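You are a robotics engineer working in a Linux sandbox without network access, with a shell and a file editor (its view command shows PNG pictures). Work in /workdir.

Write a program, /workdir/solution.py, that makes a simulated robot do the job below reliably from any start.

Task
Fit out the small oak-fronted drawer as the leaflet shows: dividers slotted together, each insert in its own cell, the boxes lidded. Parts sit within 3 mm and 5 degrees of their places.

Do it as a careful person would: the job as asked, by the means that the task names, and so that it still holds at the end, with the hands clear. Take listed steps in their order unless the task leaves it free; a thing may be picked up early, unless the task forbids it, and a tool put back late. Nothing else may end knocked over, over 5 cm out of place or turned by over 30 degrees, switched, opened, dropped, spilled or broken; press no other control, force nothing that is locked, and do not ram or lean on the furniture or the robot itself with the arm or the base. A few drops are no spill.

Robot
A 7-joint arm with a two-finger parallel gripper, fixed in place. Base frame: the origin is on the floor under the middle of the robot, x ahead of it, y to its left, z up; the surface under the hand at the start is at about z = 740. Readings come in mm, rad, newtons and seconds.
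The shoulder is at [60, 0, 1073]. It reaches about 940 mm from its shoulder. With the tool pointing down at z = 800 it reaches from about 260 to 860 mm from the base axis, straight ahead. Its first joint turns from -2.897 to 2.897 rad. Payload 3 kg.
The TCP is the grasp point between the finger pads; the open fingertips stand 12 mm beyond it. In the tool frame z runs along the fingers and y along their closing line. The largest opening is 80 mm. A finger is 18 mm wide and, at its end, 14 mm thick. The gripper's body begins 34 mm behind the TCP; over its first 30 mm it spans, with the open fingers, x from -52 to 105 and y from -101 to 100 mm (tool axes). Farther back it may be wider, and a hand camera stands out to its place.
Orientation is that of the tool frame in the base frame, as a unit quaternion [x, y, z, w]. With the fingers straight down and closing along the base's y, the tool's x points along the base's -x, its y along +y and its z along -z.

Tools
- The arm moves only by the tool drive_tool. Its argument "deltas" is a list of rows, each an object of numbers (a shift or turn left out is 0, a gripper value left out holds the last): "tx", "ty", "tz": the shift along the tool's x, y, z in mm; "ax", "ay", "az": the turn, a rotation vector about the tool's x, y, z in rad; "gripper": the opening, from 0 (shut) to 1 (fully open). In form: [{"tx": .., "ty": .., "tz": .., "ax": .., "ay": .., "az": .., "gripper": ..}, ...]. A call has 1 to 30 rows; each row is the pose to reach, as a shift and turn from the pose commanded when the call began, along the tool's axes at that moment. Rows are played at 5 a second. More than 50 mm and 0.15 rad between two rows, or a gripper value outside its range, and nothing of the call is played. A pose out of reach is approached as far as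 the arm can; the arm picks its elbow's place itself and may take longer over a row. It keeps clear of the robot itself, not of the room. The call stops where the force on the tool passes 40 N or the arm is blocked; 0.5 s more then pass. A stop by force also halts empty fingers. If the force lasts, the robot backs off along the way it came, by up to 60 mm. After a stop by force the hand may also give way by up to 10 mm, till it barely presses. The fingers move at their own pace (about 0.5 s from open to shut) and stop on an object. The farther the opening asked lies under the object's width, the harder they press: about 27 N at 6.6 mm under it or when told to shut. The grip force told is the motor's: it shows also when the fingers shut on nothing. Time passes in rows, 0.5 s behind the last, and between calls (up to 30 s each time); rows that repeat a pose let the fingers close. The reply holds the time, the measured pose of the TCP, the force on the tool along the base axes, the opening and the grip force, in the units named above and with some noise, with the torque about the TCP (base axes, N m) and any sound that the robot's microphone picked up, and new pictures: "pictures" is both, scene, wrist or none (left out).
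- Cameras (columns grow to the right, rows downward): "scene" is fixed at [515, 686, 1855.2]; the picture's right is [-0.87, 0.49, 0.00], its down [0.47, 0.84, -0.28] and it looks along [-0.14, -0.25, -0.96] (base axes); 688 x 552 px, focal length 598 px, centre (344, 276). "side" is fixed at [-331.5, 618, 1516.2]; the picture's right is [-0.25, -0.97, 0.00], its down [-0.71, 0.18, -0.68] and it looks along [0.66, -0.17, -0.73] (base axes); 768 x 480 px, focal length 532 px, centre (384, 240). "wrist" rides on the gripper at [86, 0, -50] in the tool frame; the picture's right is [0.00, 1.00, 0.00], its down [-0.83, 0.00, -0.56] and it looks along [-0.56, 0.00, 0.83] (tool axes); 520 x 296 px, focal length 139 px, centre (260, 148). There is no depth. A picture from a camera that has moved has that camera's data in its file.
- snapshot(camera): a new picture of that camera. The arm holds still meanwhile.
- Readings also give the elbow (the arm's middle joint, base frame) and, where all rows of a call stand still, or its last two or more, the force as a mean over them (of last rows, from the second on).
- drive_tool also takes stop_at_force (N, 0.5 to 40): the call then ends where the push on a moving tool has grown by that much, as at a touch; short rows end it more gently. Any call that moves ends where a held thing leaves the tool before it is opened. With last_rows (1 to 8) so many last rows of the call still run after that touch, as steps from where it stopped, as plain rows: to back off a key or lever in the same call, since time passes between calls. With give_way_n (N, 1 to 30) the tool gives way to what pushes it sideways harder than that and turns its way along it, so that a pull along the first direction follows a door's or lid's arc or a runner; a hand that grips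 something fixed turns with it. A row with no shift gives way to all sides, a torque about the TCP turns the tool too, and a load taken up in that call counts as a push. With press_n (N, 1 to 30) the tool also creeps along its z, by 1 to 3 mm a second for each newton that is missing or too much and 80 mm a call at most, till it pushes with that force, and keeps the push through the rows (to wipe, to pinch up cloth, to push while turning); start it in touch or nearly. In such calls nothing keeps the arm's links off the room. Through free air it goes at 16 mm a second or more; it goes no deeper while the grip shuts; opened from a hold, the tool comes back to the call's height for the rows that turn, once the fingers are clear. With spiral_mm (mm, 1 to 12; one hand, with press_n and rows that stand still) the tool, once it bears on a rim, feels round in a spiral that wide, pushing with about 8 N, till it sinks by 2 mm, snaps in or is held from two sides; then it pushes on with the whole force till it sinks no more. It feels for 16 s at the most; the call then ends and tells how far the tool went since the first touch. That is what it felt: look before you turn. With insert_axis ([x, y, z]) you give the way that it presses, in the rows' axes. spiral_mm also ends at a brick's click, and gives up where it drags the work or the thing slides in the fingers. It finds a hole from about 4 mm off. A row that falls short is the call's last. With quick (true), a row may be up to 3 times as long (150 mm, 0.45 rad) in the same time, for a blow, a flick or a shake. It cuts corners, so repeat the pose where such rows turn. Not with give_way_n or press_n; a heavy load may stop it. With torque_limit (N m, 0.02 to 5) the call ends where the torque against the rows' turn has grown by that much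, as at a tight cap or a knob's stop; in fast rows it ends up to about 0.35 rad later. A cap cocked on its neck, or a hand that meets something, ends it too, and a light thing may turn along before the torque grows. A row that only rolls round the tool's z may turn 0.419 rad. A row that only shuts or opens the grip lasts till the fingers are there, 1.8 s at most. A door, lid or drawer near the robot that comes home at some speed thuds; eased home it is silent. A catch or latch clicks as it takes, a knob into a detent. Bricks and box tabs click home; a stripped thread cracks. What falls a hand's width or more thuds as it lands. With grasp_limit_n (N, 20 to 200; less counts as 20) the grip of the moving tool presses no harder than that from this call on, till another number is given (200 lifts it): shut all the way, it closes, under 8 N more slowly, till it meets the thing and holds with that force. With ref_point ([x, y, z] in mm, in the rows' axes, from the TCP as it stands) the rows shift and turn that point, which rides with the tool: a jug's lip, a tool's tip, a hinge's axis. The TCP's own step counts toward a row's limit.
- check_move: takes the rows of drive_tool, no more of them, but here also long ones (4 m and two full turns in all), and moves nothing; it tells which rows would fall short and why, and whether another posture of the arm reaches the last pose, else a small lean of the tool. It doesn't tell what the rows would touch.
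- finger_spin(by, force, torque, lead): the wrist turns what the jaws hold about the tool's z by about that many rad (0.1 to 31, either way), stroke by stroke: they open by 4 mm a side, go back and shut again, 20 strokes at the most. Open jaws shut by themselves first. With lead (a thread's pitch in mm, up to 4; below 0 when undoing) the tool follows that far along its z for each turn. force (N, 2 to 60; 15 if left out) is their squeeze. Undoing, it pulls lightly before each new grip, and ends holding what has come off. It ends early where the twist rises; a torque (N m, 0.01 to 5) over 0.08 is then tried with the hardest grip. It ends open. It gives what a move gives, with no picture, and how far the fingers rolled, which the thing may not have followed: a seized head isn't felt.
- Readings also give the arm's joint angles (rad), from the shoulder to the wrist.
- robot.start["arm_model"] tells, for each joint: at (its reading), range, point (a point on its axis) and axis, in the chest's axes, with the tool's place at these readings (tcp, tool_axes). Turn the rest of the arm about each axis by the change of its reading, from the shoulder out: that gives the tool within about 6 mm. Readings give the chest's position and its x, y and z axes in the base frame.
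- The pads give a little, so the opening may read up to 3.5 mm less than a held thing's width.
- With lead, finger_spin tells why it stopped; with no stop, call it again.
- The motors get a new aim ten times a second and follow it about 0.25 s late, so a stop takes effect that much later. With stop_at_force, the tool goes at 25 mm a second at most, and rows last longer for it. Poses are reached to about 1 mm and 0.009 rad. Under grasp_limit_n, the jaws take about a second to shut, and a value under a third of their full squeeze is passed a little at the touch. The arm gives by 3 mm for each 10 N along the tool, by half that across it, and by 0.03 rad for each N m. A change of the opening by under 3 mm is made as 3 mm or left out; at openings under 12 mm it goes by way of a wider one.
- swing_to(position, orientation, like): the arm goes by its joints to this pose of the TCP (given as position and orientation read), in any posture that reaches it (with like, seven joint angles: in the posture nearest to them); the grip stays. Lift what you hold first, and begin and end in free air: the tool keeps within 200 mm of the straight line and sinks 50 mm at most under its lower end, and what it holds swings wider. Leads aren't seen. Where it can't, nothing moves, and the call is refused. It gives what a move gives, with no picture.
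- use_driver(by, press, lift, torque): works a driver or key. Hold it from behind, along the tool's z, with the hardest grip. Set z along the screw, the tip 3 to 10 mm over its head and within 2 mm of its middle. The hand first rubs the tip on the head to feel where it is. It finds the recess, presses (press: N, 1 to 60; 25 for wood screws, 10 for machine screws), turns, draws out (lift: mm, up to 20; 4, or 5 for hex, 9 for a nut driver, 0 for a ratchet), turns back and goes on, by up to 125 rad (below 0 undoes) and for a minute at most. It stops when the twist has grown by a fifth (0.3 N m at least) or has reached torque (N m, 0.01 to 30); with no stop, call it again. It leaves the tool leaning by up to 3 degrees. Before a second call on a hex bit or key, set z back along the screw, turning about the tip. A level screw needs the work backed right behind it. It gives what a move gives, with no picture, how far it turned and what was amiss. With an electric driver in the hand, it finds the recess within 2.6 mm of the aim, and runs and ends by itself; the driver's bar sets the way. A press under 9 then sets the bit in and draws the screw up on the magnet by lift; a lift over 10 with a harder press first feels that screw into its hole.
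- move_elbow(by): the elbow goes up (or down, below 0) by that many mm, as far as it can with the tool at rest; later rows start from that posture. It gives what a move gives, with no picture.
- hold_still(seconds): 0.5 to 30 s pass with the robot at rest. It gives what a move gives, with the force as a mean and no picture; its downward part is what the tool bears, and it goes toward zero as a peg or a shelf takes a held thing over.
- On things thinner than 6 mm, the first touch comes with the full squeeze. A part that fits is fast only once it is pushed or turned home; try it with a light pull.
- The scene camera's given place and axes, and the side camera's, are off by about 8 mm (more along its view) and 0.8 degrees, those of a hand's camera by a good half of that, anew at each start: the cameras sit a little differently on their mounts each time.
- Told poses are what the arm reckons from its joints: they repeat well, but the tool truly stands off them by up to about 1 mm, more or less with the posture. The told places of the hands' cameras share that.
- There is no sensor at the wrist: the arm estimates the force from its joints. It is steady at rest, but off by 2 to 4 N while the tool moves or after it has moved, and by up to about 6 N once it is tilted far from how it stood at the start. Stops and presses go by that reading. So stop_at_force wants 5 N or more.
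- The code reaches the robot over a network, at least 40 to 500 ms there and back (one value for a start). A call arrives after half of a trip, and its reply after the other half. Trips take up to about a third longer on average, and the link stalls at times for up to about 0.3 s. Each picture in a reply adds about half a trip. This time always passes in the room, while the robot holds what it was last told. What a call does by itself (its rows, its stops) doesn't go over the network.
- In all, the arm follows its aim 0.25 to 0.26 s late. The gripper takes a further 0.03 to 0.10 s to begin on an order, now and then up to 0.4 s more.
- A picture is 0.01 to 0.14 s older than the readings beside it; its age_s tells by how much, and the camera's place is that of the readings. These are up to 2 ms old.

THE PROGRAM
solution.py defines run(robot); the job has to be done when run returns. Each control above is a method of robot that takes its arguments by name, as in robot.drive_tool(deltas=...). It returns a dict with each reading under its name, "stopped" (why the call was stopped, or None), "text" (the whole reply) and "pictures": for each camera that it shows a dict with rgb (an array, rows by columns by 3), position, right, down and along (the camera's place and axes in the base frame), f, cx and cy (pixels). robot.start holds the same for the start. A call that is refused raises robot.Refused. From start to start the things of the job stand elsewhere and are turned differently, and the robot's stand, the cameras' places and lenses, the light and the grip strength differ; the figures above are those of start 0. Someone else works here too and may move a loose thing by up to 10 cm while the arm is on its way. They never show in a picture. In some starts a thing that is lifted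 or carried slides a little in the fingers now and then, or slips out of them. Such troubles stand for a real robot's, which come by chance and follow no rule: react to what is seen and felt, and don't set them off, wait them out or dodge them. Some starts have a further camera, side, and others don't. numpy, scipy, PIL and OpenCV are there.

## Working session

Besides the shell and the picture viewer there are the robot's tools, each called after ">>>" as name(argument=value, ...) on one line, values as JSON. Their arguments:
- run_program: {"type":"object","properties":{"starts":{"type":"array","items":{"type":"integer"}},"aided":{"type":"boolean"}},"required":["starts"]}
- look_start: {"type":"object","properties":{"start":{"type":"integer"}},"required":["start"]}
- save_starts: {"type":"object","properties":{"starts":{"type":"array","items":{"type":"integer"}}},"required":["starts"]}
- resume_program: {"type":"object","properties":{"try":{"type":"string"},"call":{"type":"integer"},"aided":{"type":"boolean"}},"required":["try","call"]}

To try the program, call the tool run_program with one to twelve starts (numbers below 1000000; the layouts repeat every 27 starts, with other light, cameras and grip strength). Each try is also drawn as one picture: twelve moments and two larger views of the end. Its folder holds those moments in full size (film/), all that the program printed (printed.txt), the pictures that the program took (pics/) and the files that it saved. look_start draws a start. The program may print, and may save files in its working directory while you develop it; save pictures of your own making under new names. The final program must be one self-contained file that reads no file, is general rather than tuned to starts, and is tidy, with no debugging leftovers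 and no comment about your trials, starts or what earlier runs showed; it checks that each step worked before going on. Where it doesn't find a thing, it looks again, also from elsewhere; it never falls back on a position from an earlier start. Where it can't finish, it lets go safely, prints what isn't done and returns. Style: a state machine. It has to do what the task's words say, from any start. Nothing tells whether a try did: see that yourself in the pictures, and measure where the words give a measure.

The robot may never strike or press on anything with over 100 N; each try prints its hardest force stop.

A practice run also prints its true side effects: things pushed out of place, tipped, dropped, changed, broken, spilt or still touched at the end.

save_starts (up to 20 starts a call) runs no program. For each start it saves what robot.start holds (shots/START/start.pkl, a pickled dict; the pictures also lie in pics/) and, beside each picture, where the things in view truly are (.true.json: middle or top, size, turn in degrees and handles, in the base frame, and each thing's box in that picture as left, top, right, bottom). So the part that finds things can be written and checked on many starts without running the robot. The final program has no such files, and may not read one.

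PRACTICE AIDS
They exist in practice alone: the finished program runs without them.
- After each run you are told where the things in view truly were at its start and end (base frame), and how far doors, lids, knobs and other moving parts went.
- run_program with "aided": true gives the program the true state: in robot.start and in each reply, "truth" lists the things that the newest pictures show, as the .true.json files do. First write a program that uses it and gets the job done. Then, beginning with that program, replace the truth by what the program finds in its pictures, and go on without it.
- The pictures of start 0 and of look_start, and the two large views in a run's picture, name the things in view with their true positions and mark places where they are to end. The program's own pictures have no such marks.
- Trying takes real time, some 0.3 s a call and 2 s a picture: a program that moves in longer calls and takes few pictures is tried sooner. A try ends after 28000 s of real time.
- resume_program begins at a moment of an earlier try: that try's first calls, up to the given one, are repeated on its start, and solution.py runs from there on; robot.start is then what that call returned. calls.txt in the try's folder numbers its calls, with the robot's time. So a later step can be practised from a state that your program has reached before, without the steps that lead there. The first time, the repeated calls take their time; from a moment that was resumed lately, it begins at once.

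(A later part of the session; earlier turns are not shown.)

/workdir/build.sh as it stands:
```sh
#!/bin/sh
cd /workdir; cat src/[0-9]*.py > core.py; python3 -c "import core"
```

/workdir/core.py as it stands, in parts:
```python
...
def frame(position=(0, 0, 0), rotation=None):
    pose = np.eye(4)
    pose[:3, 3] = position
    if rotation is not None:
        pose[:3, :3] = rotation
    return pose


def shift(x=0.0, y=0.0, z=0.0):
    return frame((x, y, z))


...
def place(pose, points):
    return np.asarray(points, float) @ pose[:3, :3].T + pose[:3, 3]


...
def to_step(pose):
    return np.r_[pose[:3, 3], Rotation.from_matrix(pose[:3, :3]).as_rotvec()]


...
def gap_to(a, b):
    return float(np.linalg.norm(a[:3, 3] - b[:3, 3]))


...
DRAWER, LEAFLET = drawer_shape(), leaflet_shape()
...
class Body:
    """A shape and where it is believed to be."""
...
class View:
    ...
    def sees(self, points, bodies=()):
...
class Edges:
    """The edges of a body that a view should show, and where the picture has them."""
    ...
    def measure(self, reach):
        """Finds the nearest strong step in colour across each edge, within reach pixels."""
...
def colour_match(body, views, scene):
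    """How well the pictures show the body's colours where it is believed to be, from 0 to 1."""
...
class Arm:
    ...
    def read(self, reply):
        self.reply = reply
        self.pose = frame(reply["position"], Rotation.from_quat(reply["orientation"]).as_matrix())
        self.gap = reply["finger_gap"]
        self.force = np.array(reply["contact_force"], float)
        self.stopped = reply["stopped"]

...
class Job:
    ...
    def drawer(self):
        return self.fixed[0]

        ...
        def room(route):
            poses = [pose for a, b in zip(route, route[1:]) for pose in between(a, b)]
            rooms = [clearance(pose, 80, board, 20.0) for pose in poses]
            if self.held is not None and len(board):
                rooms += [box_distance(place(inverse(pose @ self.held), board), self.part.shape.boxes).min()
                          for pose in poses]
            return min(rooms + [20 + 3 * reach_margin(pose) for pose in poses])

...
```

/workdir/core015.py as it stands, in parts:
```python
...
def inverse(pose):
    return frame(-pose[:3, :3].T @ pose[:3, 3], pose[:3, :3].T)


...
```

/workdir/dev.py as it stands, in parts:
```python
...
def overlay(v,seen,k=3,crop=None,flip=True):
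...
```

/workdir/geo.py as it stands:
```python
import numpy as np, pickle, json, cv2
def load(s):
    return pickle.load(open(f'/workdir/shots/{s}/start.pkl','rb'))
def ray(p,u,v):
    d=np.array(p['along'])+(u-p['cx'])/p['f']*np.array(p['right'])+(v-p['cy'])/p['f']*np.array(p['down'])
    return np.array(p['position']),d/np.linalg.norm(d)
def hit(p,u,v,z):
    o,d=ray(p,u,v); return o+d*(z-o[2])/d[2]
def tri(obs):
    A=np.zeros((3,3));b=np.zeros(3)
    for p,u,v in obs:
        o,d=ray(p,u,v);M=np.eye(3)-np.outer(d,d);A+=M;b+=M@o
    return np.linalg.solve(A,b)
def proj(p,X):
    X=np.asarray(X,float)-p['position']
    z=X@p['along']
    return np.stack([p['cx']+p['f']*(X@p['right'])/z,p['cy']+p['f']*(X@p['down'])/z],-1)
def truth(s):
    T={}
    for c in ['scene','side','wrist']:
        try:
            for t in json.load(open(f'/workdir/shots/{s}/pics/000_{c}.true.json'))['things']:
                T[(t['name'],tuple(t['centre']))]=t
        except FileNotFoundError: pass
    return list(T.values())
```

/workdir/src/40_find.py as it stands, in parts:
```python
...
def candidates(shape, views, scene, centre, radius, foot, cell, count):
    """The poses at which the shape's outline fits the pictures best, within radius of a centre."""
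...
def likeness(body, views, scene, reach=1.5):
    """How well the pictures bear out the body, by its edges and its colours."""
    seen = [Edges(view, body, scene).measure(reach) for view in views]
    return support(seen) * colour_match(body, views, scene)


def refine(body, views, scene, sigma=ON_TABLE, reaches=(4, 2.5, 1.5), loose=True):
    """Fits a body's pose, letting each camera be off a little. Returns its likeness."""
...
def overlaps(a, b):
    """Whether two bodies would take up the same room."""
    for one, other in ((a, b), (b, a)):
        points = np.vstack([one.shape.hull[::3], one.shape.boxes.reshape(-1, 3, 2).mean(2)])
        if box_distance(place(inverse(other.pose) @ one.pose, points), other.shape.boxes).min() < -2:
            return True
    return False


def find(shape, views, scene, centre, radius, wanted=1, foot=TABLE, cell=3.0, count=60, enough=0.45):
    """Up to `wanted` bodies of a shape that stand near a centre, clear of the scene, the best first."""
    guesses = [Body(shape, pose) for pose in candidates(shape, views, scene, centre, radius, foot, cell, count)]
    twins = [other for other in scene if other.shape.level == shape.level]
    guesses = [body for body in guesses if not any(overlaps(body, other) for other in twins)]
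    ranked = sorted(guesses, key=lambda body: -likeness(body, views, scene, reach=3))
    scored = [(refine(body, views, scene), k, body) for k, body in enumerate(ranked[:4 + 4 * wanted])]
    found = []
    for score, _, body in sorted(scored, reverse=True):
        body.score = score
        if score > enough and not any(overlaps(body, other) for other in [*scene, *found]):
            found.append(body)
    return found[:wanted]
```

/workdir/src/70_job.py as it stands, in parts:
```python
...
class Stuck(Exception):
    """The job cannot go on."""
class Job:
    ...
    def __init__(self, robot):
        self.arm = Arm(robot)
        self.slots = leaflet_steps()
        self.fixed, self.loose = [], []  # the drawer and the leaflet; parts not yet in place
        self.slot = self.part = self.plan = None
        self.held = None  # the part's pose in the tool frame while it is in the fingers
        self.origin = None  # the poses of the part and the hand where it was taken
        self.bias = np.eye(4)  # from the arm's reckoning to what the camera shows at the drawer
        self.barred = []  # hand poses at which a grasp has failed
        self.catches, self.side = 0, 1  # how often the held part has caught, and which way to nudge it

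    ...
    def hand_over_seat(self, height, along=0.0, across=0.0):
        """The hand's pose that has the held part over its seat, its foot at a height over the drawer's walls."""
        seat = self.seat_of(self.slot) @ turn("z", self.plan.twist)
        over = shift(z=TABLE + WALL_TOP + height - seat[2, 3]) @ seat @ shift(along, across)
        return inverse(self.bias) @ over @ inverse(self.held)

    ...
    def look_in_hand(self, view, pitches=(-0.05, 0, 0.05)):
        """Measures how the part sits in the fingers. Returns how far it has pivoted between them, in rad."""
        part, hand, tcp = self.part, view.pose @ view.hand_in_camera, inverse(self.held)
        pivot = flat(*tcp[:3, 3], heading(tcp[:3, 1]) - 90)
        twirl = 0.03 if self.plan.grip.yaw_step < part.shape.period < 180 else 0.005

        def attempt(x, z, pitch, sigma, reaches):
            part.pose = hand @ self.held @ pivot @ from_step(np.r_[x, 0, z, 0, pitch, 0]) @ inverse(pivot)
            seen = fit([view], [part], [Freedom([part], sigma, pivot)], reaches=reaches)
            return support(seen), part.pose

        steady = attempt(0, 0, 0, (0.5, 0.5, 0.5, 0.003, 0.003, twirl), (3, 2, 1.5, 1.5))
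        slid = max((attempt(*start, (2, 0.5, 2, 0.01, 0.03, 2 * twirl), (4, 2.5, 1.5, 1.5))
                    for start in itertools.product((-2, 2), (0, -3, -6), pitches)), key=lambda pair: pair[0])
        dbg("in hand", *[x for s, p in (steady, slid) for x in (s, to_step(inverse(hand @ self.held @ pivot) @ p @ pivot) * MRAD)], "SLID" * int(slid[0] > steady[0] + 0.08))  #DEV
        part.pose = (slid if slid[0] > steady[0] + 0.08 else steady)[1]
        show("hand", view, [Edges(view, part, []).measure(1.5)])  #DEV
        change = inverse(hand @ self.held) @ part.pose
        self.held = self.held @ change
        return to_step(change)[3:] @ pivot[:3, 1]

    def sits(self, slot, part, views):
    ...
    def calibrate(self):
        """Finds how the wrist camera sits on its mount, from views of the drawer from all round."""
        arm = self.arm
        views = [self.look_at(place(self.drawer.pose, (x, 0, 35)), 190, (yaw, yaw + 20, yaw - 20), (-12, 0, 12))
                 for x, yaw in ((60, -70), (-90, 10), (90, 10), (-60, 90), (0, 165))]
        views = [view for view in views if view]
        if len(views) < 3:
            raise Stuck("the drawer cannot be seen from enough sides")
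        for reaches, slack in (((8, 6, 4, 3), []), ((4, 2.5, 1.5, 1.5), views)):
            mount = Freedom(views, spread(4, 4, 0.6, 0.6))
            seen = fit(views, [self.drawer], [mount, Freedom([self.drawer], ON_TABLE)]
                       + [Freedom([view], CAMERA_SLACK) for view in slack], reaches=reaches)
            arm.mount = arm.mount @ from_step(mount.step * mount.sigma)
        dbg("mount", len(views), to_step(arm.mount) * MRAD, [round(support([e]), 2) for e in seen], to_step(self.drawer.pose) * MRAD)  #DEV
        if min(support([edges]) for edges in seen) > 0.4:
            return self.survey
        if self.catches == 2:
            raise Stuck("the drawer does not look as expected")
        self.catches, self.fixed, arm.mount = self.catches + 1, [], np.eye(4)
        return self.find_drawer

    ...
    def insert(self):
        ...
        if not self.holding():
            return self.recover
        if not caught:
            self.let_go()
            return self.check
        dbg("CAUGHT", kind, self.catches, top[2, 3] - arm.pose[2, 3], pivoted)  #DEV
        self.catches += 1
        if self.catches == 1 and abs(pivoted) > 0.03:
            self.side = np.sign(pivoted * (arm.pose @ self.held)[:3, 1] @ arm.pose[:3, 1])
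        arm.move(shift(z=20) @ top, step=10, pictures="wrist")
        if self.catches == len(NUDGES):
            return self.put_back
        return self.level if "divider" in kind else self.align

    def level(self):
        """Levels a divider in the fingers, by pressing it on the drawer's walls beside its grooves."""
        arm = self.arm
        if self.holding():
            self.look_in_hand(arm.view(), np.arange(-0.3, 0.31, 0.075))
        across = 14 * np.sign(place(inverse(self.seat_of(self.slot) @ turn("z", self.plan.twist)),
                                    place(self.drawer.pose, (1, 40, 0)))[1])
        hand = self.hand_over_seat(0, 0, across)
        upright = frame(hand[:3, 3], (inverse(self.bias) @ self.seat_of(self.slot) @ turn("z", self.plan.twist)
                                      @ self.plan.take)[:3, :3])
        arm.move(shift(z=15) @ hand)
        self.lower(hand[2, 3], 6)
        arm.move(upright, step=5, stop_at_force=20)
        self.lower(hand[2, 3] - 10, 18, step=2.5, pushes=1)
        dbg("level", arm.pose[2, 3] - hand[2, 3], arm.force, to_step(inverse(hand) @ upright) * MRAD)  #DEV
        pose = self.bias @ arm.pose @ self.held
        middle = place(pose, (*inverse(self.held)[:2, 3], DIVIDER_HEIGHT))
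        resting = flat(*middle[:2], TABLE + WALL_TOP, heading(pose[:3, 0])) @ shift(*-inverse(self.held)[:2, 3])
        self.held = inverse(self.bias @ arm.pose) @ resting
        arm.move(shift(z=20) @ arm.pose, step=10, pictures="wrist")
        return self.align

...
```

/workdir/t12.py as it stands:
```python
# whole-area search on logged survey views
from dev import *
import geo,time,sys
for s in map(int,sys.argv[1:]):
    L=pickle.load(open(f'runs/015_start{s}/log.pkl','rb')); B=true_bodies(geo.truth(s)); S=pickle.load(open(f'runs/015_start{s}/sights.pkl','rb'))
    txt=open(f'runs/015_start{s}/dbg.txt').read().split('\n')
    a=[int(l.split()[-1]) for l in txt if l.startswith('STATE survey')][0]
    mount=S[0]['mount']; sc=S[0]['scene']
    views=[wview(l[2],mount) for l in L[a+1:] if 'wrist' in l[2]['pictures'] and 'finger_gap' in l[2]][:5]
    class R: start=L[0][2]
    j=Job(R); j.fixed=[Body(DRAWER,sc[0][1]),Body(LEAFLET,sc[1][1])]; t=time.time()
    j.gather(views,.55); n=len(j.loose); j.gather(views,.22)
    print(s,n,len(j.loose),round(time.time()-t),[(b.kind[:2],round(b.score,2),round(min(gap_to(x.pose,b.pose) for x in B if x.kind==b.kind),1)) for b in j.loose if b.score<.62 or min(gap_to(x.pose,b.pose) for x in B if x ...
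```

View /workdir/v/rack9.png

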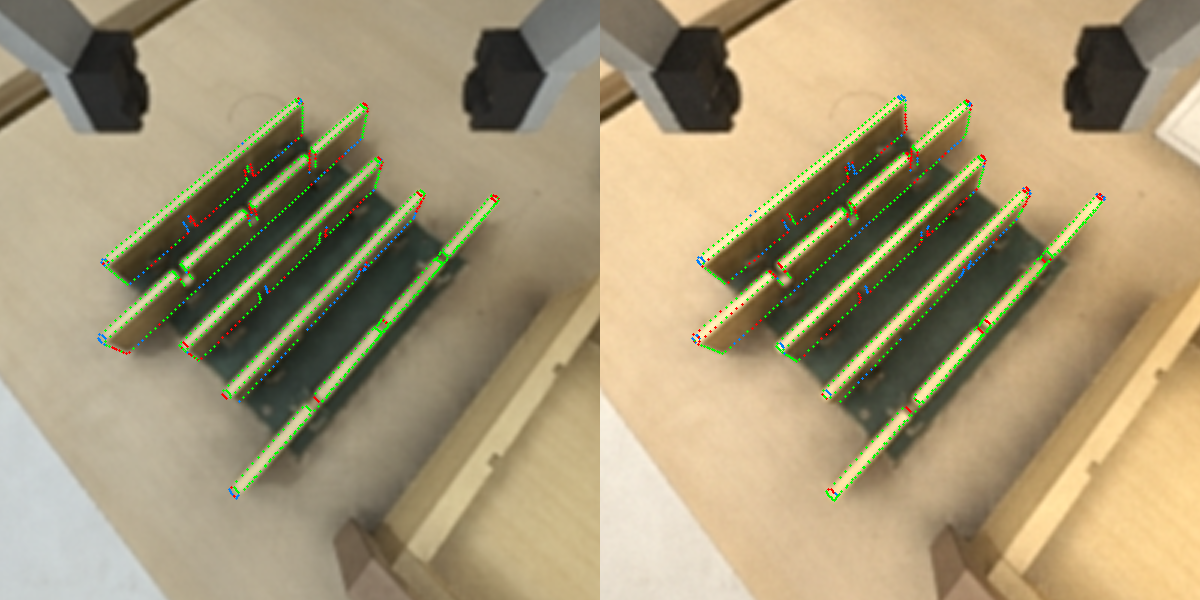

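```bash
cd /workdir && python3 - <<'E'
p='/workdir/src/40_find.py'; s=open(p).read()
old=s[s.index('    guesses = [Body(shape, pose) for pose in candidates'):s.index('    scored = [(refine')]
new='''    twins = [other for other in scene if other.shape.level == shape.level]
    sideways = (0, -3.5, 3.5) if "divider" in shape.kind else (0,)  # a thin outline may match by one side alone
    ranked = []
    for pose in candidates(shape, views, scene, centre, radius, foot, cell, count):
        guesses = [Body(shape, pose @ shift(y=y)) for y in sideways]
        if not any(overlaps(guesses[0], other) for other in twins):
            for body in guesses:
                body.score = likeness(body, views, scene, reach=3)
            ranked.append(max(guesses, key=lambda body: body.score))
    ranked.sort(key=lambda body: -body.score)
    for body in ranked[:4 + 4 * wanted]:
        body.score = refine(body, views, scene)
    found = []
    for body in sorted(ranked[:4 + 4 * wanted], key=lambda body: -body.score):
        if body.score > enough and not any(overlaps(body, other) for other in [*scene, *found]):
            found.append(body)
    return found[:wanted]
'''
s=s[:s.index(old)]+new
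open(p,'w').write(s)
E
./build.sh; (python3 t12.py 2 4 5 6 7 > r1.txt 2>&1 & python3 t12.py 9 11 12 14 17 > r2.txt 2>&1; wait); cat r1.txt r2.txt
```

```text
2 16 16 27 [('sh', 0.81, 312.6), ('sh', 0.77, 3.8), ('sh', 0.71, 3.2), ('bo', 0.69, 3.9)]
4 16 16 28 []
5 15 16 28 [('bo', 0.73, 3.5), ('li', 0.81, 3.6), ('li', 0.48, 0.4)]
6 16 16 26 []
7 13 16 35 [('lo', 0.81, 3.3), ('lo', 0.68, 3.0), ('sh', 0.67, 4.2), ('bo', 0.63, 3.5), ('bo', 0.59, 3.0), ('li', 0.78, 4.1), ('li', 0.65, 3.2), ('bl', 0.71, 4.6), ('cu', 0.83, 3.5), ('cu', 0.79, 4.7), ('sh', 0.54, 2.5), ('bo', 0.49, 1.0), ('li', 0.43, 1.3)]
9 16 16 26 [('sh', 0.6, 0.5)]
11 16 16 29 [('sh', 0.61, 1.7)]
12 14 16 32 [('sh', 0.73, 3.3), ('sh', 0.69, 5.1), ('sh', 0.63, 3.1), ('bo', 0.69, 4.2), ('bo', 0.67, 3.7), ('li', 0.62, 2.1), ('cu', 0.78, 4.0), ('cu', 0.77, 3.5), ('li', 0.5, 1.0), ('st', 0.5, 5.1)]
14 15 16 31 [('li', 0.55, 0.3), ('sh', 0.54, 1.5)]
17 16 16 26 [('sh', 0.78, 318.1)]
```

```bash
cd /workdir && cat >> t12.py <<'E'
    for b in j.loose:
        if min(gap_to(x.pose,b.pose) for x in B if x.kind==b.kind)>10:
            print('   false',b.kind,to_step(inverse(j.drawer.pose)@b.pose)[[0,1,5]],[round(v.sees(place(b.pose,b.shape.edges[:,:3]),j.scene).mean(),2) for v in views],colour_match(b,views,j.scene))
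            cv2.imwrite(f'v/false{s}.png',np.vstack([overlay(v,[Edges(v,b,j.scene).measure(1.5)],k=2) for v in views[:2]]))
E
(python3 t12.py 2 > r1.txt 2>&1 & python3 t12.py 17 > r2.txt 2>&1; wait); cat r1.txt r2.txt
```

```text
2 16 16 27 [('sh', 0.81, 312.6), ('sh', 0.77, 3.8), ('sh', 0.71, 3.2), ('bo', 0.69, 3.9)]
   false short divider [ 24.36 109.86   3.14] [0.0, 0.0, 0.0, 0.24, 0.0] 0.9705882352941176
17 16 16 25 [('sh', 0.78, 318.1)]
   false short divider [ 31.53 109.91   3.14] [0.0, 0.0, 0.0, 0.25, 0.04] 0.9545454545454546
```

```bash
cd /workdir && python3 - <<'E'
p='/workdir/src/40_find.py'; s=open(p).read()
s=s.replace('''    """Whether two bodies would take up the same room."""
''','''    """Whether two bodies would take up the same room, or one would pass for a wall of the drawer."""
    least = 4 if DRAWER in (a.shape, b.shape) else -2
''').replace("other.shape.boxes).min() < -2:","other.shape.boxes).min() < least:")
open(p,'w').write(s)
E
./build.sh; (python3 t12.py 2 > r1.txt 2>&1 & python3 t12.py 17 > r2.txt 2>&1; wait); cat r1.txt r2.txt
```

```text
2 16 16 29 [('sh', 0.77, 3.8), ('sh', 0.71, 3.2), ('sh', 0.66, 3.3), ('bo', 0.69, 3.9)]
17 15 16 33 [('sh', 0.52, 0.8)]
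```

```bash
cd /workdir && python3 - <<'E'
p='/workdir/src/70_job.py'; s=open(p).read()
s=s.replace("        return to_step(change)[3:] @ pivot[:3, 1]\n","        return to_step(change)[4]\n")
s=s.replace("Returns how far it has pivoted between them, in rad.","Returns how far it has turned about its y axis, in rad.")
s=s.replace("self.side = np.sign(pivoted * (arm.pose @ self.held)[:3, 1] @ arm.pose[:3, 1])","self.side = np.sign(pivoted)")
old=s[s.index("        across = 14 * np.sign("):s.index("        upright = frame(")]
s=s.replace(old,"        hand = self.hand_over_seat(0, across=14)\n")
s=s.replace('''        if self.catches == 2:
            raise Stuck("the drawer does not look as expected")
        self.catches, self.fixed, arm.mount = self.catches + 1, [], np.eye(4)
''','''        self.restarts, self.fixed, arm.mount = self.restarts + 1, [], np.eye(4)
        if self.restarts == 3:
            raise Stuck("the drawer does not look as expected")
''').replace('''        self.barred = []  # hand''','''        self.restarts = 0
        self.barred = []  # hand''')
open(p,'w').write(s)
E
./build.sh
```

```text
(no output)
```

>>> run_program(starts=[27,30,37,40,35,42,43,50,53,48])

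```text
start 27: the program ran to its end; ended at 1590 s after 570 calls; force stops 0; side effects: none; picture: runs/017_start27/film.png
truly, at the start (base frame, mm): long divider middle [108.0, 740.0, 766.0], turned 45.0 degrees; long divider middle [197.0, 651.0, 766.0], turned 45.0 degrees; short divider middle [78.0, 770.0, 766.0], turned 45.0 degrees; short divider middle [138.0, 711.0, 766.0], turned 45.0 degrees; short divider middle [168.0, 681.0, 766.0], turned 45.0 degrees; walnut box middle [787.0, 499.0, 768.0], turned 119.0 degrees; walnut lid middle [380.0, 222.0, 754.0], turned 126.0 degrees; walnut box middle [600.0, 53.0, 768.0], turned 58.0 degrees; walnut lid middle [506.0, 100.0, 754.0], turned 52.0 degrees; walnut box middle [713.0, 213.0, 768.0], turned -29.0 degrees; walnut lid middle [665.0, 118.0, 754.0], turned 46.0 degrees; steel brush cup middle [534.0, 360.0, 783.0], turned 65.0 degrees; cherry lipstick block middle [471.0, 264.0, 774.0], turned -144.0 degrees; steel brush cup middle [702.0, 322.0, 783.0], turned 51.0 degrees; cherry lipstick block middle [613.0, 172.0, 774.0], turned -42.0 degrees; black ring stand middle [583.0, 254.0, 776.0], turned -38.0 degrees
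truly, at the end (base frame, mm): long divider middle [384.0, 525.0, 768.0], turned 135.0 degrees; long divider middle [338.0, 479.0, 768.0], turned 135.0 degrees; short divider middle [408.0, 455.0, 768.0], turned -135.0 degrees; short divider middle [314.0, 549.0, 768.0], turned -135.0 degrees; short divider middle [361.0, 502.0, 768.0], turned -135.0 degrees; walnut box middle [338.0, 524.0, 776.0], turned -135.0 degrees; walnut lid middle [337.0, 431.0, 811.0], turned 135.0 degrees; walnut box middle [431.0, 432.0, 776.0], turned 136.0 degrees; walnut lid middle [431.0, 431.0, 811.0], turned 45.0 degrees; walnut box middle [338.0, 431.0, 776.0], turned -45.0 degrees; walnut lid middle [338.0, 524.0, 811.0], turned 45.0 degrees; steel brush cup middle [534.0, 360.0, 783.0], turned 65.0 degrees; cherry lipstick block middle [471.0, 264.0, 774.0], turned -144.0 degrees; steel brush cup middle [702.0, 322.0, 783.0], turned 51.0 degrees; cherry lipstick block middle [613.0, 172.0, 774.0], turned -42.0 degrees; black ring stand middle [245.0, 525.0, 784.0], turned 45.0 degrees
Cannot go on: the stand at (-99, -66) was not found, reached or got in, in 10 tries
Not done: stand at (-99, -66); block at (-33, 66); block at (33, 66); cup at (-99, 66); cu
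cpu 350 calls 571

start 30: the program ran to its end; ended at 1606 s after 676 calls; force stops 0; side effects: none; picture: runs/017_start30/film.png
truly, at the start (base frame, mm): long divider middle [179.0, 670.0, 766.0], turned 45.0 degrees; long divider middle [268.0, 580.0, 766.0], turned 45.0 degrees; short divider middle [149.0, 699.0, 766.0], turned 45.0 degrees; short divider middle [209.0, 640.0, 766.0], turned 45.0 degrees; short divider middle [238.0, 610.0, 766.0], turned 45.0 degrees; walnut box middle [778.0, 456.0, 768.0], turned 102.0 degrees; walnut lid middle [478.0, 172.0, 754.0], turned -45.0 degrees; walnut box middle [714.0, 214.0, 768.0], turned -30.0 degrees; walnut lid middle [527.0, 110.0, 754.0], turned 144.0 degrees; walnut box middle [855.0, 107.0, 768.0], turned 103.0 degrees; walnut lid middle [596.0, 54.0, 754.0], turned -61.0 degrees; steel brush cup middle [627.0, 310.0, 783.0], turned 99.0 degrees; cherry lipstick block middle [587.0, 194.0, 774.0], turned -24.0 degrees; steel brush cup middle [814.0, 237.0, 783.0], turned -46.0 degrees; cherry lipstick block middle [720.0, -9.0, 774.0], turned -33.0 degrees; black ring stand middle [663.0, 113.0, 776.0], turned 141.0 degrees
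truly, at the end (base frame, mm): long divider middle [455.0, 455.0, 768.0], turned 135.0 degrees; long divider middle [408.0, 409.0, 768.0], turned 135.0 degrees; short divider middle [478.0, 385.0, 768.0], turned 45.0 degrees; short divider middle [385.0, 479.0, 768.0], turned -135.0 degrees; short divider middle [432.0, 432.0, 768.0], turned -135.0 degrees; walnut box middle [409.0, 456.0, 776.0], turned -135.0 degrees; walnut lid middle [409.0, 361.0, 811.0], turned -46.0 degrees; walnut box middle [408.0, 361.0, 776.0], turned 44.0 degrees; walnut lid middle [410.0, 456.0, 811.0], turned -136.0 degrees; walnut box middle [501.0, 361.0, 776.0], turned 45.0 degrees; walnut lid middle [501.0, 361.0, 811.0], turned -45.0 degrees; steel brush cup middle [627.0, 310.0, 783.0], turned 99.0 degrees; cherry lipstick block middle [587.0, 194.0, 774.0], turned -24.0 degrees; steel brush cup middle [814.0, 237.0, 783.0], turned -46.0 degrees; cherry lipstick block middle [720.0, -9.0, 774.0], turned -33.0 degrees; black ring stand middle [663.0, 113.0, 776.0], turned 141.0 degrees
Cannot go on: the lid at (-33, 0) was not found, reached or got in, in 10 tries
Not done: lid at (-33, 0); stand at (-99, -66); block at (-33, 66); block at (33, 66); cup
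cpu 345 calls 677

start 37: the program ran to its end; ended at 64 s after 11 calls; force stops 0; side effects: none; picture: runs/017_start37/film.png
truly, at the start (base frame, mm): long divider middle [600.0, 247.0, 766.0], turned 0.0 degrees; long divider middle [600.0, 121.0, 766.0], turned 0.0 degrees; short divider middle [600.0, 289.0, 766.0], turned 0.0 degrees; short divider middle [600.0, 205.0, 766.0], turned 0.0 degrees; short divider middle [600.0, 163.0, 766.0], turned 0.0 degrees; walnut box middle [727.0, -541.0, 768.0], turned -93.0 degrees; walnut lid middle [448.0, -321.0, 754.0], turned -4.0 degrees; walnut box middle [713.0, -408.0, 768.0], turned -87.0 degrees; walnut lid middle [530.0, -396.0, 754.0], turned -176.0 degrees; walnut box middle [580.0, -527.0, 768.0], turned 148.0 degrees; walnut lid middle [443.0, -443.0, 754.0], turned -82.0 degrees; steel brush cup middle [885.0, -359.0, 783.0], turned -20.0 degrees; cherry lipstick block middle [431.0, -234.0, 774.0], turned -20.0 degrees; steel brush cup middle [595.0, -312.0, 783.0], turned 20.0 degrees; cherry lipstick block middle [769.0, -246.0, 774.0], turned 76.0 degrees; black ring stand middle [458.0, -629.0, 776.0], turned -139.0 degrees
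truly, at the end (base frame, mm): long divider middle [600.0, 247.0, 766.0], turned 0.0 degrees; long divider middle [600.0, 121.0, 766.0], turned 0.0 degrees; short divider middle [600.0, 289.0, 766.0], turned 0.0 degrees; short divider middle [600.0, 205.0, 766.0], turned 0.0 degrees; short divider middle [600.0, 163.0, 766.0], turned 0.0 degrees; walnut box middle [727.0, -541.0, 768.0], turned -93.0 degrees; walnut lid middle [448.0, -321.0, 754.0], turned -4.0 degrees; walnut box middle [713.0, -408.0, 768.0], turned -87.0 degrees; walnut lid middle [530.0, -396.0, 754.0], turned -176.0 degrees; walnut box middle [580.0, -527.0, 768.0], turned 148.0 degrees; walnut lid middle [443.0, -443.0, 754.0], turned -82.0 degrees; steel brush cup middle [885.0, -359.0, 783.0], turned -20.0 degrees; cherry lipstick block middle [431.0, -234.0, 774.0], turned -20.0 degrees; steel brush cup middle [595.0, -312.0, 783.0], turned 20.0 degrees; cherry lipstick block middle [769.0, -246.0, 774.0], turned 76.0 degrees; black ring stand middle [458.0, -629.0, 776.0], turned -139.0 degrees
Cannot go on: the drawer was not found
Not done: long divider at (0, -33); long divider at (0, 33); short divider at (66, 0); sho
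cpu 21 calls 12

start 40: the program ran to its end; ended at 1410 s after 817 calls; force stops 0; side effects: none; picture: runs/017_start40/film.png
truly, at the start (base frame, mm): long divider middle [214.0, 634.0, 766.0], turned 45.0 degrees; long divider middle [303.0, 545.0, 766.0], turned 45.0 degrees; short divider middle [185.0, 664.0, 766.0], turned 45.0 degrees; short divider middle [244.0, 605.0, 766.0], turned 45.0 degrees; short divider middle [274.0, 575.0, 766.0], turned 45.0 degrees; walnut box middle [764.0, 248.0, 768.0], turned 69.0 degrees; walnut lid middle [520.0, 151.0, 754.0], turned -45.0 degrees; walnut box middle [661.0, 287.0, 768.0], turned -38.0 degrees; walnut lid middle [603.0, 81.0, 754.0], turned -60.0 degrees; walnut box middle [797.0, 152.0, 768.0], turned -32.0 degrees; walnut lid middle [708.0, -61.0, 754.0], turned -28.0 degrees; steel brush cup middle [730.0, 337.0, 783.0], turned -43.0 degrees; cherry lipstick block middle [596.0, 193.0, 774.0], turned -52.0 degrees; steel brush cup middle [931.0, 234.0, 783.0], turned 109.0 degrees; cherry lipstick block middle [737.0, 50.0, 774.0], turned 20.0 degrees; black ring stand middle [889.0, 108.0, 776.0], turned 155.0 degrees
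truly, at the end (base frame, mm): long divider middle [492.0, 421.0, 768.0], turned 135.0 degrees; long divider middle [446.0, 374.0, 768.0], turned 135.0 degrees; short divider middle [515.0, 350.0, 768.0], turned 45.0 degrees; short divider middle [469.0, 397.0, 768.0], turned 45.0 degrees; short divider middle [422.0, 444.0, 768.0], turned 45.0 degrees; walnut box middle [445.0, 327.0, 776.0], turned 45.0 degrees; walnut lid middle [445.0, 327.0, 811.0], turned -45.0 degrees; walnut box middle [447.0, 421.0, 776.0], turned -45.0 degrees; walnut lid middle [539.0, 326.0, 811.0], turned -45.0 degrees; walnut box middle [539.0, 326.0, 776.0], turned 45.0 degrees; walnut lid middle [397.0, 374.0, 762.0], turned -45.0 degrees; steel brush cup middle [730.0, 337.0, 783.0], turned -43.0 degrees; cherry lipstick block middle [596.0, 193.0, 774.0], turned -52.0 degrees; steel brush cup middle [931.0, 234.0, 783.0], turned 109.0 degrees; cherry lipstick block middle [737.0, 50.0, 774.0], turned 20.0 degrees; black ring stand middle [889.0, 108.0, 776.0], turned 155.0 degrees
Cannot go on: the lid at (-33, 0) was not found, reached or got in, in 10 tries
Not done: lid at (-33, 0); stand at (-99, -66); block at (-33, 66); block at (33, 66); cup
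cpu 159 calls 818

start 35: the program ran to its end; ended at 1923 s after 1241 calls; force stops 0; side effects: none; picture: runs/017_start35/film.png
truly, at the start (base frame, mm): long divider middle [250.0, 599.0, 766.0], turned 45.0 degrees; long divider middle [339.0, 510.0, 766.0], turned 45.0 degrees; short divider middle [220.0, 629.0, 766.0], turned 45.0 degrees; short divider middle [279.0, 569.0, 766.0], turned 45.0 degrees; short divider middle [309.0, 539.0, 766.0], turned 45.0 degrees; walnut box middle [608.0, 488.0, 768.0], turned 115.0 degrees; walnut lid middle [628.0, 164.0, 754.0], turned -13.0 degrees; walnut box middle [837.0, 117.0, 768.0], turned 52.0 degrees; walnut lid middle [659.0, 53.0, 754.0], turned -41.0 degrees; walnut box middle [701.0, 403.0, 768.0], turned -49.0 degrees; walnut lid middle [758.0, -100.0, 754.0], turned -176.0 degrees; steel brush cup middle [752.0, 285.0, 783.0], turned 35.0 degrees; cherry lipstick block middle [685.0, 233.0, 774.0], turned -50.0 degrees; steel brush cup middle [922.0, 237.0, 783.0], turned 59.0 degrees; cherry lipstick block middle [784.0, 24.0, 774.0], turned -160.0 degrees; black ring stand middle [717.0, 124.0, 776.0], turned -57.0 degrees
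truly, at the end (base frame, mm): long divider middle [522.0, 371.0, 768.0], turned 132.0 degrees; long divider middle [473.0, 328.0, 768.0], turned 132.0 degrees; short divider middle [235.0, 627.0, 763.0], turned 18.0 degrees; short divider middle [280.0, 571.0, 766.0], turned 45.0 degrees; short divider middle [310.0, 541.0, 766.0], turned 45.0 degrees; walnut box middle [608.0, 488.0, 768.0], turned 115.0 degrees; walnut lid middle [628.0, 164.0, 754.0], turned -13.0 degrees; walnut box middle [837.0, 117.0, 768.0], turned 52.0 degrees; walnut lid middle [659.0, 53.0, 754.0], turned -41.0 degrees; walnut box middle [701.0, 403.0, 768.0], turned -49.0 degrees; walnut lid middle [758.0, -100.0, 754.0], turned -176.0 degrees; steel brush cup middle [752.0, 285.0, 783.0], turned 35.0 degrees; cherry lipstick block middle [685.0, 233.0, 774.0], turned -50.0 degrees; steel brush cup middle [922.0, 237.0, 783.0], turned 59.0 degrees; cherry lipstick block middle [784.0, 24.0, 774.0], turned -160.0 degrees; black ring stand middle [717.0, 124.0, 776.0], turned -57.0 degrees
Cannot go on: the short divider at (66, 0) was not found, reached or got in, in 10 tries
Not done: short divider at (66, 0); short divider at (0, 0); short divider at (-66, 0); bo
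cpu 225 calls 1242

start 42: the program ran to its end; ended at 1822 s after 643 calls; force stops 0; side effects: none; picture: runs/017_start42/film.png
truly, at the start (base frame, mm): long divider middle [285.0, 634.0, 766.0], turned 45.0 degrees; long divider middle [374.0, 545.0, 766.0], turned 45.0 degrees; short divider middle [255.0, 664.0, 766.0], turned 45.0 degrees; short divider middle [315.0, 605.0, 766.0], turned 45.0 degrees; short divider middle [344.0, 575.0, 766.0], turned 45.0 degrees; walnut box middle [702.0, 271.0, 768.0], turned -45.0 degrees; walnut lid middle [579.0, 110.0, 754.0], turned -75.0 degrees; walnut box middle [738.0, 140.0, 768.0], turned 45.0 degrees; walnut lid middle [848.0, 11.0, 754.0], turned -123.0 degrees; walnut box middle [766.0, -55.0, 768.0], turned -10.0 degrees; walnut lid middle [681.0, 55.0, 754.0], turned 0.0 degrees; steel brush cup middle [886.0, 347.0, 783.0], turned -67.0 degrees; cherry lipstick block middle [652.0, 174.0, 774.0], turned -54.0 degrees; steel brush cup middle [922.0, 211.0, 783.0], turned 175.0 degrees; cherry lipstick block middle [826.0, 158.0, 774.0], turned -48.0 degrees; black ring stand middle [809.0, 291.0, 776.0], turned -147.0 degrees
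truly, at the end (base frame, mm): long divider middle [559.0, 422.0, 768.0], turned 135.0 degrees; long divider middle [512.0, 374.0, 768.0], turned 135.0 degrees; short divider middle [582.0, 352.0, 768.0], turned 45.0 degrees; short divider middle [489.0, 444.0, 768.0], turned -135.0 degrees; short divider middle [536.0, 398.0, 768.0], turned 46.0 degrees; walnut box middle [513.0, 328.0, 776.0], turned -134.0 degrees; walnut lid middle [505.0, 319.0, 816.0], turned -44.0 degrees; walnut box middle [606.0, 327.0, 776.0], turned 135.0 degrees; walnut lid middle [512.0, 420.0, 811.0], turned -135.0 degrees; walnut box middle [512.0, 420.0, 776.0], turned 45.0 degrees; walnut lid middle [606.0, 327.0, 811.0], turned 45.0 degrees; steel brush cup middle [886.0, 347.0, 783.0], turned -67.0 degrees; cherry lipstick block middle [652.0, 174.0, 774.0], turned -54.0 degrees; steel brush cup middle [922.0, 211.0, 783.0], turned 175.0 degrees; cherry lipstick block middle [826.0, 158.0, 774.0], turned -48.0 degrees; black ring stand middle [418.0, 421.0, 784.0], turned -135.0 degrees
Cannot go on: the stand at (-99, -66) was not found, reached or got in, in 10 tries
Not done: stand at (-99, -66); block at (-33, 66); block at (33, 66); cup at (-99, 66); cu
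cpu 341 calls 644

start 43: the program ran to its end; ended at 3129 s after 1762 calls; force stops 0; side effects: none; picture: runs/017_start43/film.png
truly, at the start (base frame, mm): long divider middle [250.0, 599.0, 766.0], turned 45.0 degrees; long divider middle [339.0, 510.0, 766.0], turned 45.0 degrees; short divider middle [220.0, 629.0, 766.0], turned 45.0 degrees; short divider middle [279.0, 569.0, 766.0], turned 45.0 degrees; short divider middle [309.0, 539.0, 766.0], turned 45.0 degrees; walnut box middle [699.0, 213.0, 768.0], turned -45.0 degrees; walnut lid middle [478.0, 126.0, 754.0], turned -60.0 degrees; walnut box middle [844.0, 369.0, 768.0], turned 141.0 degrees; walnut lid middle [628.0, 37.0, 754.0], turned 68.0 degrees; walnut box middle [797.0, 195.0, 768.0], turned -65.0 degrees; walnut lid middle [716.0, -41.0, 754.0], turned 0.0 degrees; steel brush cup middle [912.0, 219.0, 783.0], turned -173.0 degrees; cherry lipstick block middle [618.0, 169.0, 774.0], turned 86.0 degrees; steel brush cup middle [911.0, 38.0, 783.0], turned 26.0 degrees; cherry lipstick block middle [777.0, 41.0, 774.0], turned 35.0 degrees; black ring stand middle [679.0, 454.0, 776.0], turned -137.0 degrees
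truly, at the end (base frame, mm): long divider middle [524.0, 381.0, 768.0], turned 135.0 degrees; long divider middle [476.0, 334.0, 768.0], turned 135.0 degrees; short divider middle [546.0, 310.0, 768.0], turned -135.0 degrees; short divider middle [454.0, 404.0, 768.0], turned 45.0 degrees; short divider middle [500.0, 357.0, 768.0], turned 45.0 degrees; walnut box middle [475.0, 287.0, 776.0], turned -45.0 degrees; walnut lid middle [477.0, 381.0, 811.0], turned -46.0 degrees; walnut box middle [477.0, 381.0, 776.0], turned -136.0 degrees; walnut lid middle [571.0, 287.0, 811.0], turned 134.0 degrees; walnut box middle [571.0, 287.0, 776.0], turned 45.0 degrees; walnut lid middle [475.0, 287.0, 811.0], turned 45.0 degrees; steel brush cup middle [912.0, 219.0, 783.0], turned -173.0 degrees; cherry lipstick block middle [618.0, 169.0, 774.0], turned 86.0 degrees; steel brush cup middle [911.0, 38.0, 783.0], turned 26.0 degrees; cherry lipstick block middle [777.0, 41.0, 774.0], turned 35.0 degrees; black ring stand middle [383.0, 381.0, 784.0], turned -135.0 degrees
Cannot go on: the stand at (-99, -66) was not found, reached or got in, in 10 tries
Not done: stand at (-99, -66); block at (-33, 66); block at (33, 66); cup at (-99, 66); cu
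cpu 474 calls 1763

start 50: the program ran to its end; ended at 1980 s after 843 calls; force stops 0; side effects: none; picture: runs/017_start50/film.png
truly, at the start (base frame, mm): long divider middle [108.0, 740.0, 766.0], turned 45.0 degrees; long divider middle [197.0, 651.0, 766.0], turned 45.0 degrees; short divider middle [78.0, 770.0, 766.0], turned 45.0 degrees; short divider middle [138.0, 711.0, 766.0], turned 45.0 degrees; short divider middle [168.0, 681.0, 766.0], turned 45.0 degrees; walnut box middle [589.0, 332.0, 768.0], turned 15.0 degrees; walnut lid middle [257.0, 356.0, 754.0], turned 50.0 degrees; walnut box middle [815.0, 437.0, 768.0], turned 147.0 degrees; walnut lid middle [596.0, 168.0, 754.0], turned -145.0 degrees; walnut box middle [667.0, 252.0, 768.0], turned 133.0 degrees; walnut lid middle [707.0, 131.0, 754.0], turned 92.0 degrees; steel brush cup middle [657.0, 427.0, 783.0], turned -49.0 degrees; cherry lipstick block middle [455.0, 291.0, 774.0], turned -38.0 degrees; steel brush cup middle [518.0, 567.0, 783.0], turned 40.0 degrees; cherry lipstick block middle [648.0, 44.0, 774.0], turned 21.0 degrees; black ring stand middle [403.0, 227.0, 776.0], turned -36.0 degrees
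truly, at the end (base frame, mm): long divider middle [383.0, 523.0, 768.0], turned 134.0 degrees; long divider middle [336.0, 477.0, 768.0], turned 134.0 degrees; short divider middle [406.0, 452.0, 768.0], turned 44.0 degrees; short divider middle [360.0, 500.0, 768.0], turned -136.0 degrees; short divider middle [314.0, 547.0, 768.0], turned 45.0 degrees; walnut box middle [336.0, 429.0, 776.0], turned -46.0 degrees; walnut lid middle [337.0, 523.0, 811.0], turned 135.0 degrees; walnut box middle [337.0, 523.0, 776.0], turned -135.0 degrees; walnut lid middle [336.0, 430.0, 811.0], turned -136.0 degrees; walnut box middle [429.0, 428.0, 776.0], turned -136.0 degrees; walnut lid middle [429.0, 428.0, 811.0], turned 134.0 degrees; steel brush cup middle [657.0, 427.0, 783.0], turned -49.0 degrees; cherry lipstick block middle [455.0, 291.0, 774.0], turned -38.0 degrees; steel brush cup middle [518.0, 567.0, 783.0], turned 40.0 degrees; cherry lipstick block middle [648.0, 44.0, 774.0], turned 21.0 degrees; black ring stand middle [245.0, 524.0, 784.0], turned 45.0 degrees
Cannot go on: the stand at (-99, -66) was not found, reached or got in, in 10 tries
Not done: stand at (-99, -66); block at (-33, 66); block at (33, 66); cup at (-99, 66); cu
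cpu 371 calls 844

start 53: the program ran to its end; ended at 1371 s after 729 calls; force stops 0; side effects: none; picture: runs/017_start53/film.png
truly, at the start (base frame, mm): long divider middle [214.0, 634.0, 766.0], turned 45.0 degrees; long divider middle [303.0, 545.0, 766.0], turned 45.0 degrees; short divider middle [185.0, 664.0, 766.0], turned 45.0 degrees; short divider middle [244.0, 605.0, 766.0], turned 45.0 degrees; short divider middle [274.0, 575.0, 766.0], turned 45.0 degrees; walnut box middle [646.0, 471.0, 768.0], turned 48.0 degrees; walnut lid middle [466.0, 145.0, 754.0], turned -32.0 degrees; walnut box middle [716.0, 163.0, 768.0], turned 48.0 degrees; walnut lid middle [550.0, 105.0, 754.0], turned 47.0 degrees; walnut box middle [903.0, 198.0, 768.0], turned -162.0 degrees; walnut lid middle [683.0, -59.0, 754.0], turned -56.0 degrees; steel brush cup middle [859.0, 380.0, 783.0], turned 123.0 degrees; cherry lipstick block middle [592.0, 209.0, 774.0], turned -33.0 degrees; steel brush cup middle [664.0, 269.0, 783.0], turned -112.0 degrees; cherry lipstick block middle [647.0, 75.0, 774.0], turned 123.0 degrees; black ring stand middle [751.0, 31.0, 776.0], turned -154.0 degrees
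truly, at the end (base frame, mm): long divider middle [489.0, 418.0, 768.0], turned 135.0 degrees; long divider middle [442.0, 371.0, 768.0], turned 135.0 degrees; short divider middle [512.0, 348.0, 768.0], turned 45.0 degrees; short divider middle [466.0, 394.0, 768.0], turned 45.0 degrees; short divider middle [419.0, 441.0, 768.0], turned 45.0 degrees; walnut box middle [441.0, 324.0, 776.0], turned 45.0 degrees; walnut lid middle [442.0, 323.0, 811.0], turned -45.0 degrees; walnut box middle [536.0, 323.0, 776.0], turned 45.0 degrees; walnut lid middle [535.0, 323.0, 811.0], turned 135.0 degrees; walnut box middle [443.0, 417.0, 776.0], turned 135.0 degrees; walnut lid middle [442.0, 417.0, 811.0], turned -45.0 degrees; steel brush cup middle [583.0, 371.0, 791.0], turned 133.0 degrees; cherry lipstick block middle [488.0, 464.0, 782.0], turned -45.0 degrees; steel brush cup middle [443.0, 512.0, 791.0], turned -86.0 degrees; cherry lipstick block middle [536.0, 417.0, 782.0], turned 135.0 degrees; black ring stand middle [349.0, 417.0, 784.0], turned -45.0 degrees
The drawer is fitted out.
cpu 124 calls 730

start 48: the program ran to its end; ended at 1588 s after 629 calls; force stops 0; side effects: none; picture: runs/017_start48/film.png
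truly, at the start (base frame, mm): long divider middle [250.0, 599.0, 766.0], turned 45.0 degrees; long divider middle [339.0, 510.0, 766.0], turned 45.0 degrees; short divider middle [220.0, 629.0, 766.0], turned 45.0 degrees; short divider middle [279.0, 569.0, 766.0], turned 45.0 degrees; short divider middle [309.0, 539.0, 766.0], turned 45.0 degrees; walnut box middle [798.0, 283.0, 768.0], turned -169.0 degrees; walnut lid middle [462.0, 142.0, 754.0], turned -37.0 degrees; walnut box middle [822.0, 184.0, 768.0], turned -43.0 degrees; walnut lid middle [668.0, 86.0, 754.0], turned -41.0 degrees; walnut box middle [750.0, -127.0, 768.0], turned -47.0 degrees; walnut lid middle [743.0, 29.0, 754.0], turned -95.0 degrees; steel brush cup middle [823.0, -50.0, 783.0], turned 3.0 degrees; cherry lipstick block middle [581.0, 123.0, 774.0], turned 22.0 degrees; steel brush cup middle [894.0, 14.0, 783.0], turned 59.0 degrees; cherry lipstick block middle [917.0, 119.0, 774.0], turned 152.0 degrees; black ring stand middle [676.0, 235.0, 776.0], turned -63.0 degrees
truly, at the end (base frame, mm): long divider middle [525.0, 383.0, 768.0], turned 135.0 degrees; long divider middle [478.0, 336.0, 768.0], turned 135.0 degrees; short divider middle [548.0, 313.0, 768.0], turned 45.0 degrees; short divider middle [455.0, 406.0, 768.0], turned -135.0 degrees; short divider middle [501.0, 360.0, 768.0], turned 45.0 degrees; walnut box middle [477.0, 383.0, 776.0], turned 45.0 degrees; walnut lid middle [477.0, 382.0, 811.0], turned -45.0 degrees; walnut box middle [572.0, 289.0, 776.0], turned 45.0 degrees; walnut lid middle [478.0, 288.0, 815.0], turned -44.0 degrees; walnut box middle [478.0, 289.0, 776.0], turned -45.0 degrees; walnut lid middle [572.0, 289.0, 811.0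], turned -45.0 degrees; steel brush cup middle [823.0, -50.0, 783.0], turned 3.0 degrees; cherry lipstick block middle [581.0, 123.0, 774.0], turned 22.0 degrees; steel brush cup middle [894.0, 14.0, 783.0], turned 59.0 degrees; cherry lipstick block middle [917.0, 119.0, 774.0], turned 152.0 degrees; black ring stand middle [384.0, 383.0, 784.0], turned -45.0 degrees
Cannot go on: the stand at (-99, -66) was not found, reached or got in, in 10 tries
Not done: stand at (-99, -66); block at (-33, 66); block at (33, 66); cup at (-99, 66); cu
cpu 366 calls 630
```

```bash
cd /workdir && for s in 27 30 40 35 42 43 50 53 48; do echo "== $s"; grep -h -E '^(CAUGHT|SLIP|DRAWER|elbow|route|doubt)' runs/017_start$s/dbg.txt | cut -c1-60 | awk '{k=$1" "$2; if(k==p){n++} else {if(p!="")printf "%s x%d; ",p,n; p=k;n=1}} END{print p,"x"n}' | cut -c1-900; done; grep -h '^sits' runs/017_start53/dbg.txt | cut -c1-170
```

```text
== 27
CAUGHT short x4; route 4 x1; CAUGHT lid x20; doubt stand x1; elbow -90.24 x1; doubt stand x2; elbow -100.38 x1
== 30
CAUGHT short x20; route 4 x1; CAUGHT lid x4; doubt lid x1
== 40
CAUGHT short x13; CAUGHT lid x54; route 4 x1
== 35
CAUGHT short x15; DRAWER MOVED x1; CAUGHT short x8; DRAWER MOVED x1; CAUGHT short x7; SLIP short x1; doubt short x2; CAUGHT short x9; DRAWER MOVED x1; CAUGHT short x9; DRAWER MOVED x1; CAUGHT short x19; DRAWER MOVED x1; CAUGHT short x12; DRAWER MOVED x1; CAUGHT short x1
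== 42
CAUGHT long x5; DRAWER MOVED x1; CAUGHT short x12; elbow -91.06 x1; CAUGHT lid x3; doubt stand x1; route 4 x1; doubt stand x1; route 4 x4; doubt stand x1; route 4 x3; doubt stand x1; route 4 x1
== 43
SLIP long x1; CAUGHT long x3; CAUGHT short x24; DRAWER MOVED x1; CAUGHT short x4; DRAWER MOVED x1; CAUGHT short x15; DRAWER MOVED x1; CAUGHT short x43; SLIP box x1; elbow -120.16 x1; CAUGHT lid x12; doubt stand x3; elbow -93.92 x1; doubt stand x4
== 50
CAUGHT short x8; DRAWER MOVED x1; CAUGHT short x24; elbow -119.62 x1; CAUGHT lid x7; elbow -180.26 x1; doubt stand x2; elbow -92.35 x1; doubt stand x2
== 53
SLIP long x1; CAUGHT short x18; SLIP short x1; CAUGHT short x12; SLIP box x1; CAUGHT lid x1
== 48
CAUGHT short x19; elbow 90.98 x1; doubt stand x16
sits long divider at (0, -33) 1 True 0.78 [-0.77  0.35  0.84] 0.82 2.23 [-1.09  0.71 -1.19 10.21  7.62  0.71] col 0.8
sits long divider at (0, 33) 1 True 0.73 [ 0.08  0.24 -2.31] 0.8 3.01 [-1.05  0.83 -1.63 17.95  9.87 -2.27] col 0.77
sits short divider at (66, 0) 1 True 0.88 [-0.07 -0.57 -0.24] 0.9 4.99 [  0.24  -0.62  -3.14  -0.26 -18.58   0.18] col 0.96
sits short divider at (0, 0) 1 True 0.85 [ 0.01 -0.33 -2.53] 0.86 0.69 [ 0.18 -0.35 -0.4  -0.09  2.91 -2.64] col 0.95
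sits short divider at (-66, 0) 1 True 0.86 [-0.01 -0.31 -0.86] 0.88 3.62 [ 0.24 -0.28 -2.65  1.99 -9.7  -0.98] col 0.85
sits box at (33, -66) 1 True 0.71 [ 0.   -1.03  7.7 ] 0.81 2.46 [ 0.1   1.62 -1.13 40.52 -3.77  3.9 ] col 0.74
sits box at (99, 0) 1 True 0.82 [ 0.42 -0.5   0.54] 0.86 1.0 [ 0.51 -0.26 -0.65  5.13 -6.61 -2.  ] col 0.74
sits box at (-33, 0) 1 True 0.76 [ 1.17 -0.53 -2.52] 0.81 1.97 [  1.33  -0.83  -1.41  -4.91 -14.07  -3.91] col 0.9
sits lid at (33, -66) 1 True 0.61 [  0.75  -1.69 -10.13] 0.74 3.58 [  0.97  -0.97  -1.4   44.91 -29.75 -16.86] col 0.96
sits lid at (99, 0) 1 True 0.58 [ -1.93  -0.43 -10.79] 0.62 1.61 [ -2.34  -0.63  -0.45 -24.82  14.96  -3.91] col 0.96
sits lid at (-33, 0) 1 True 0.66 [ 0.22 -1.2   3.94] 0.7 1.39 [ 0.1  -0.7  -1.28 -2.86 -1.12  3.28] col 0.95
sits stand at (-99, -66) 1 True 0.46 [0.03 0.41 8.81] 0.56 31.94 [ 2.41  0.31 30.81  5.52 33.31  0.82] col 0.95
sits block at (-33, 66) 1 True 0.68 [-0.19 -0.38 -0.05] 0.65 0.58 [-0.35 -0.04 -0.06 16.38  1.35  1.72] col 0.84
sits block at (33, 66) 1 True 0.7 [ 0.99  0.26 -4.  ] 0.75 0.65 [ 0.8   0.74 -0.26 11.99  1.14 -4.76] col 0.98
sits cup at (-99, 66) 1 True 0.79 [-0.49  0.73  0.  ] 0.81 0.44 [-1.42  0.62  0.12 -2.61 10.81  0.14] col 0.34
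sits cup at (99, 66) 1 True 0.82 [ 0.3   1.46 -0.  ] 0.84 0.66 [ 0.21  0.16  0.47 -6.41  1.24 -0.02] col 0.34
sits lid at (33, -66) 2 True 0.6 [ 3.12 -1.03  2.65] 0.73 1.4 [  3.81  -1.26  -0.59 -17.7  -10.11  -0.59] col 0.97
sits lid at (99, 0) 2 True 0.45 [-1.12 -1.09 -6.25] 0.52 1.52 [-1.45 -1.33 -1.29 -1.41  6.44 -7.34] col 0.97
sits lid at (-33, 0) 2 True 0.51 [ 0.01 -0.51  2.18] 0.57 0.96 [-0.18 -0.05 -0.64  9.68 -1.53 -3.81] col 0.98
sits stand at (-99, -66) 2 True 0.57 [ 0.44 -0.04 -0.12] 0.68 38.04 [ -1.29  -1.45  36.71 -30.26 -15.81  -3.85] col 0.87
sits block at (-33, 66) 2 True 0.74 [-0.15 -0.51  3.66] 0.74 0.38 [-0.18 -0.45 -0.19  5.7  -0.5   5.88] col 0.92
sits block at (33, 66) 2 True 0.73 [ 0.87 -0.18  1.34] 0.76 0.72 [ 1.1  -0.13 -0.42 -9.98 -0.34  0.23] col 0.62
sits cup at (-99, 66) 2 True 0.77 [-0.17  1.02 -0.  ] 0.83 0.88 [  0.7   -0.86   0.15 -23.14 -10.53  -0.02] col 0.73
sits cup at (99, 66) 2 True 0.79 [0.45 0.94 0.  ] 0.87 0.89 [ -0.94  -0.75   0.13 -19.88  17.59  -0.03] col 0.16
```

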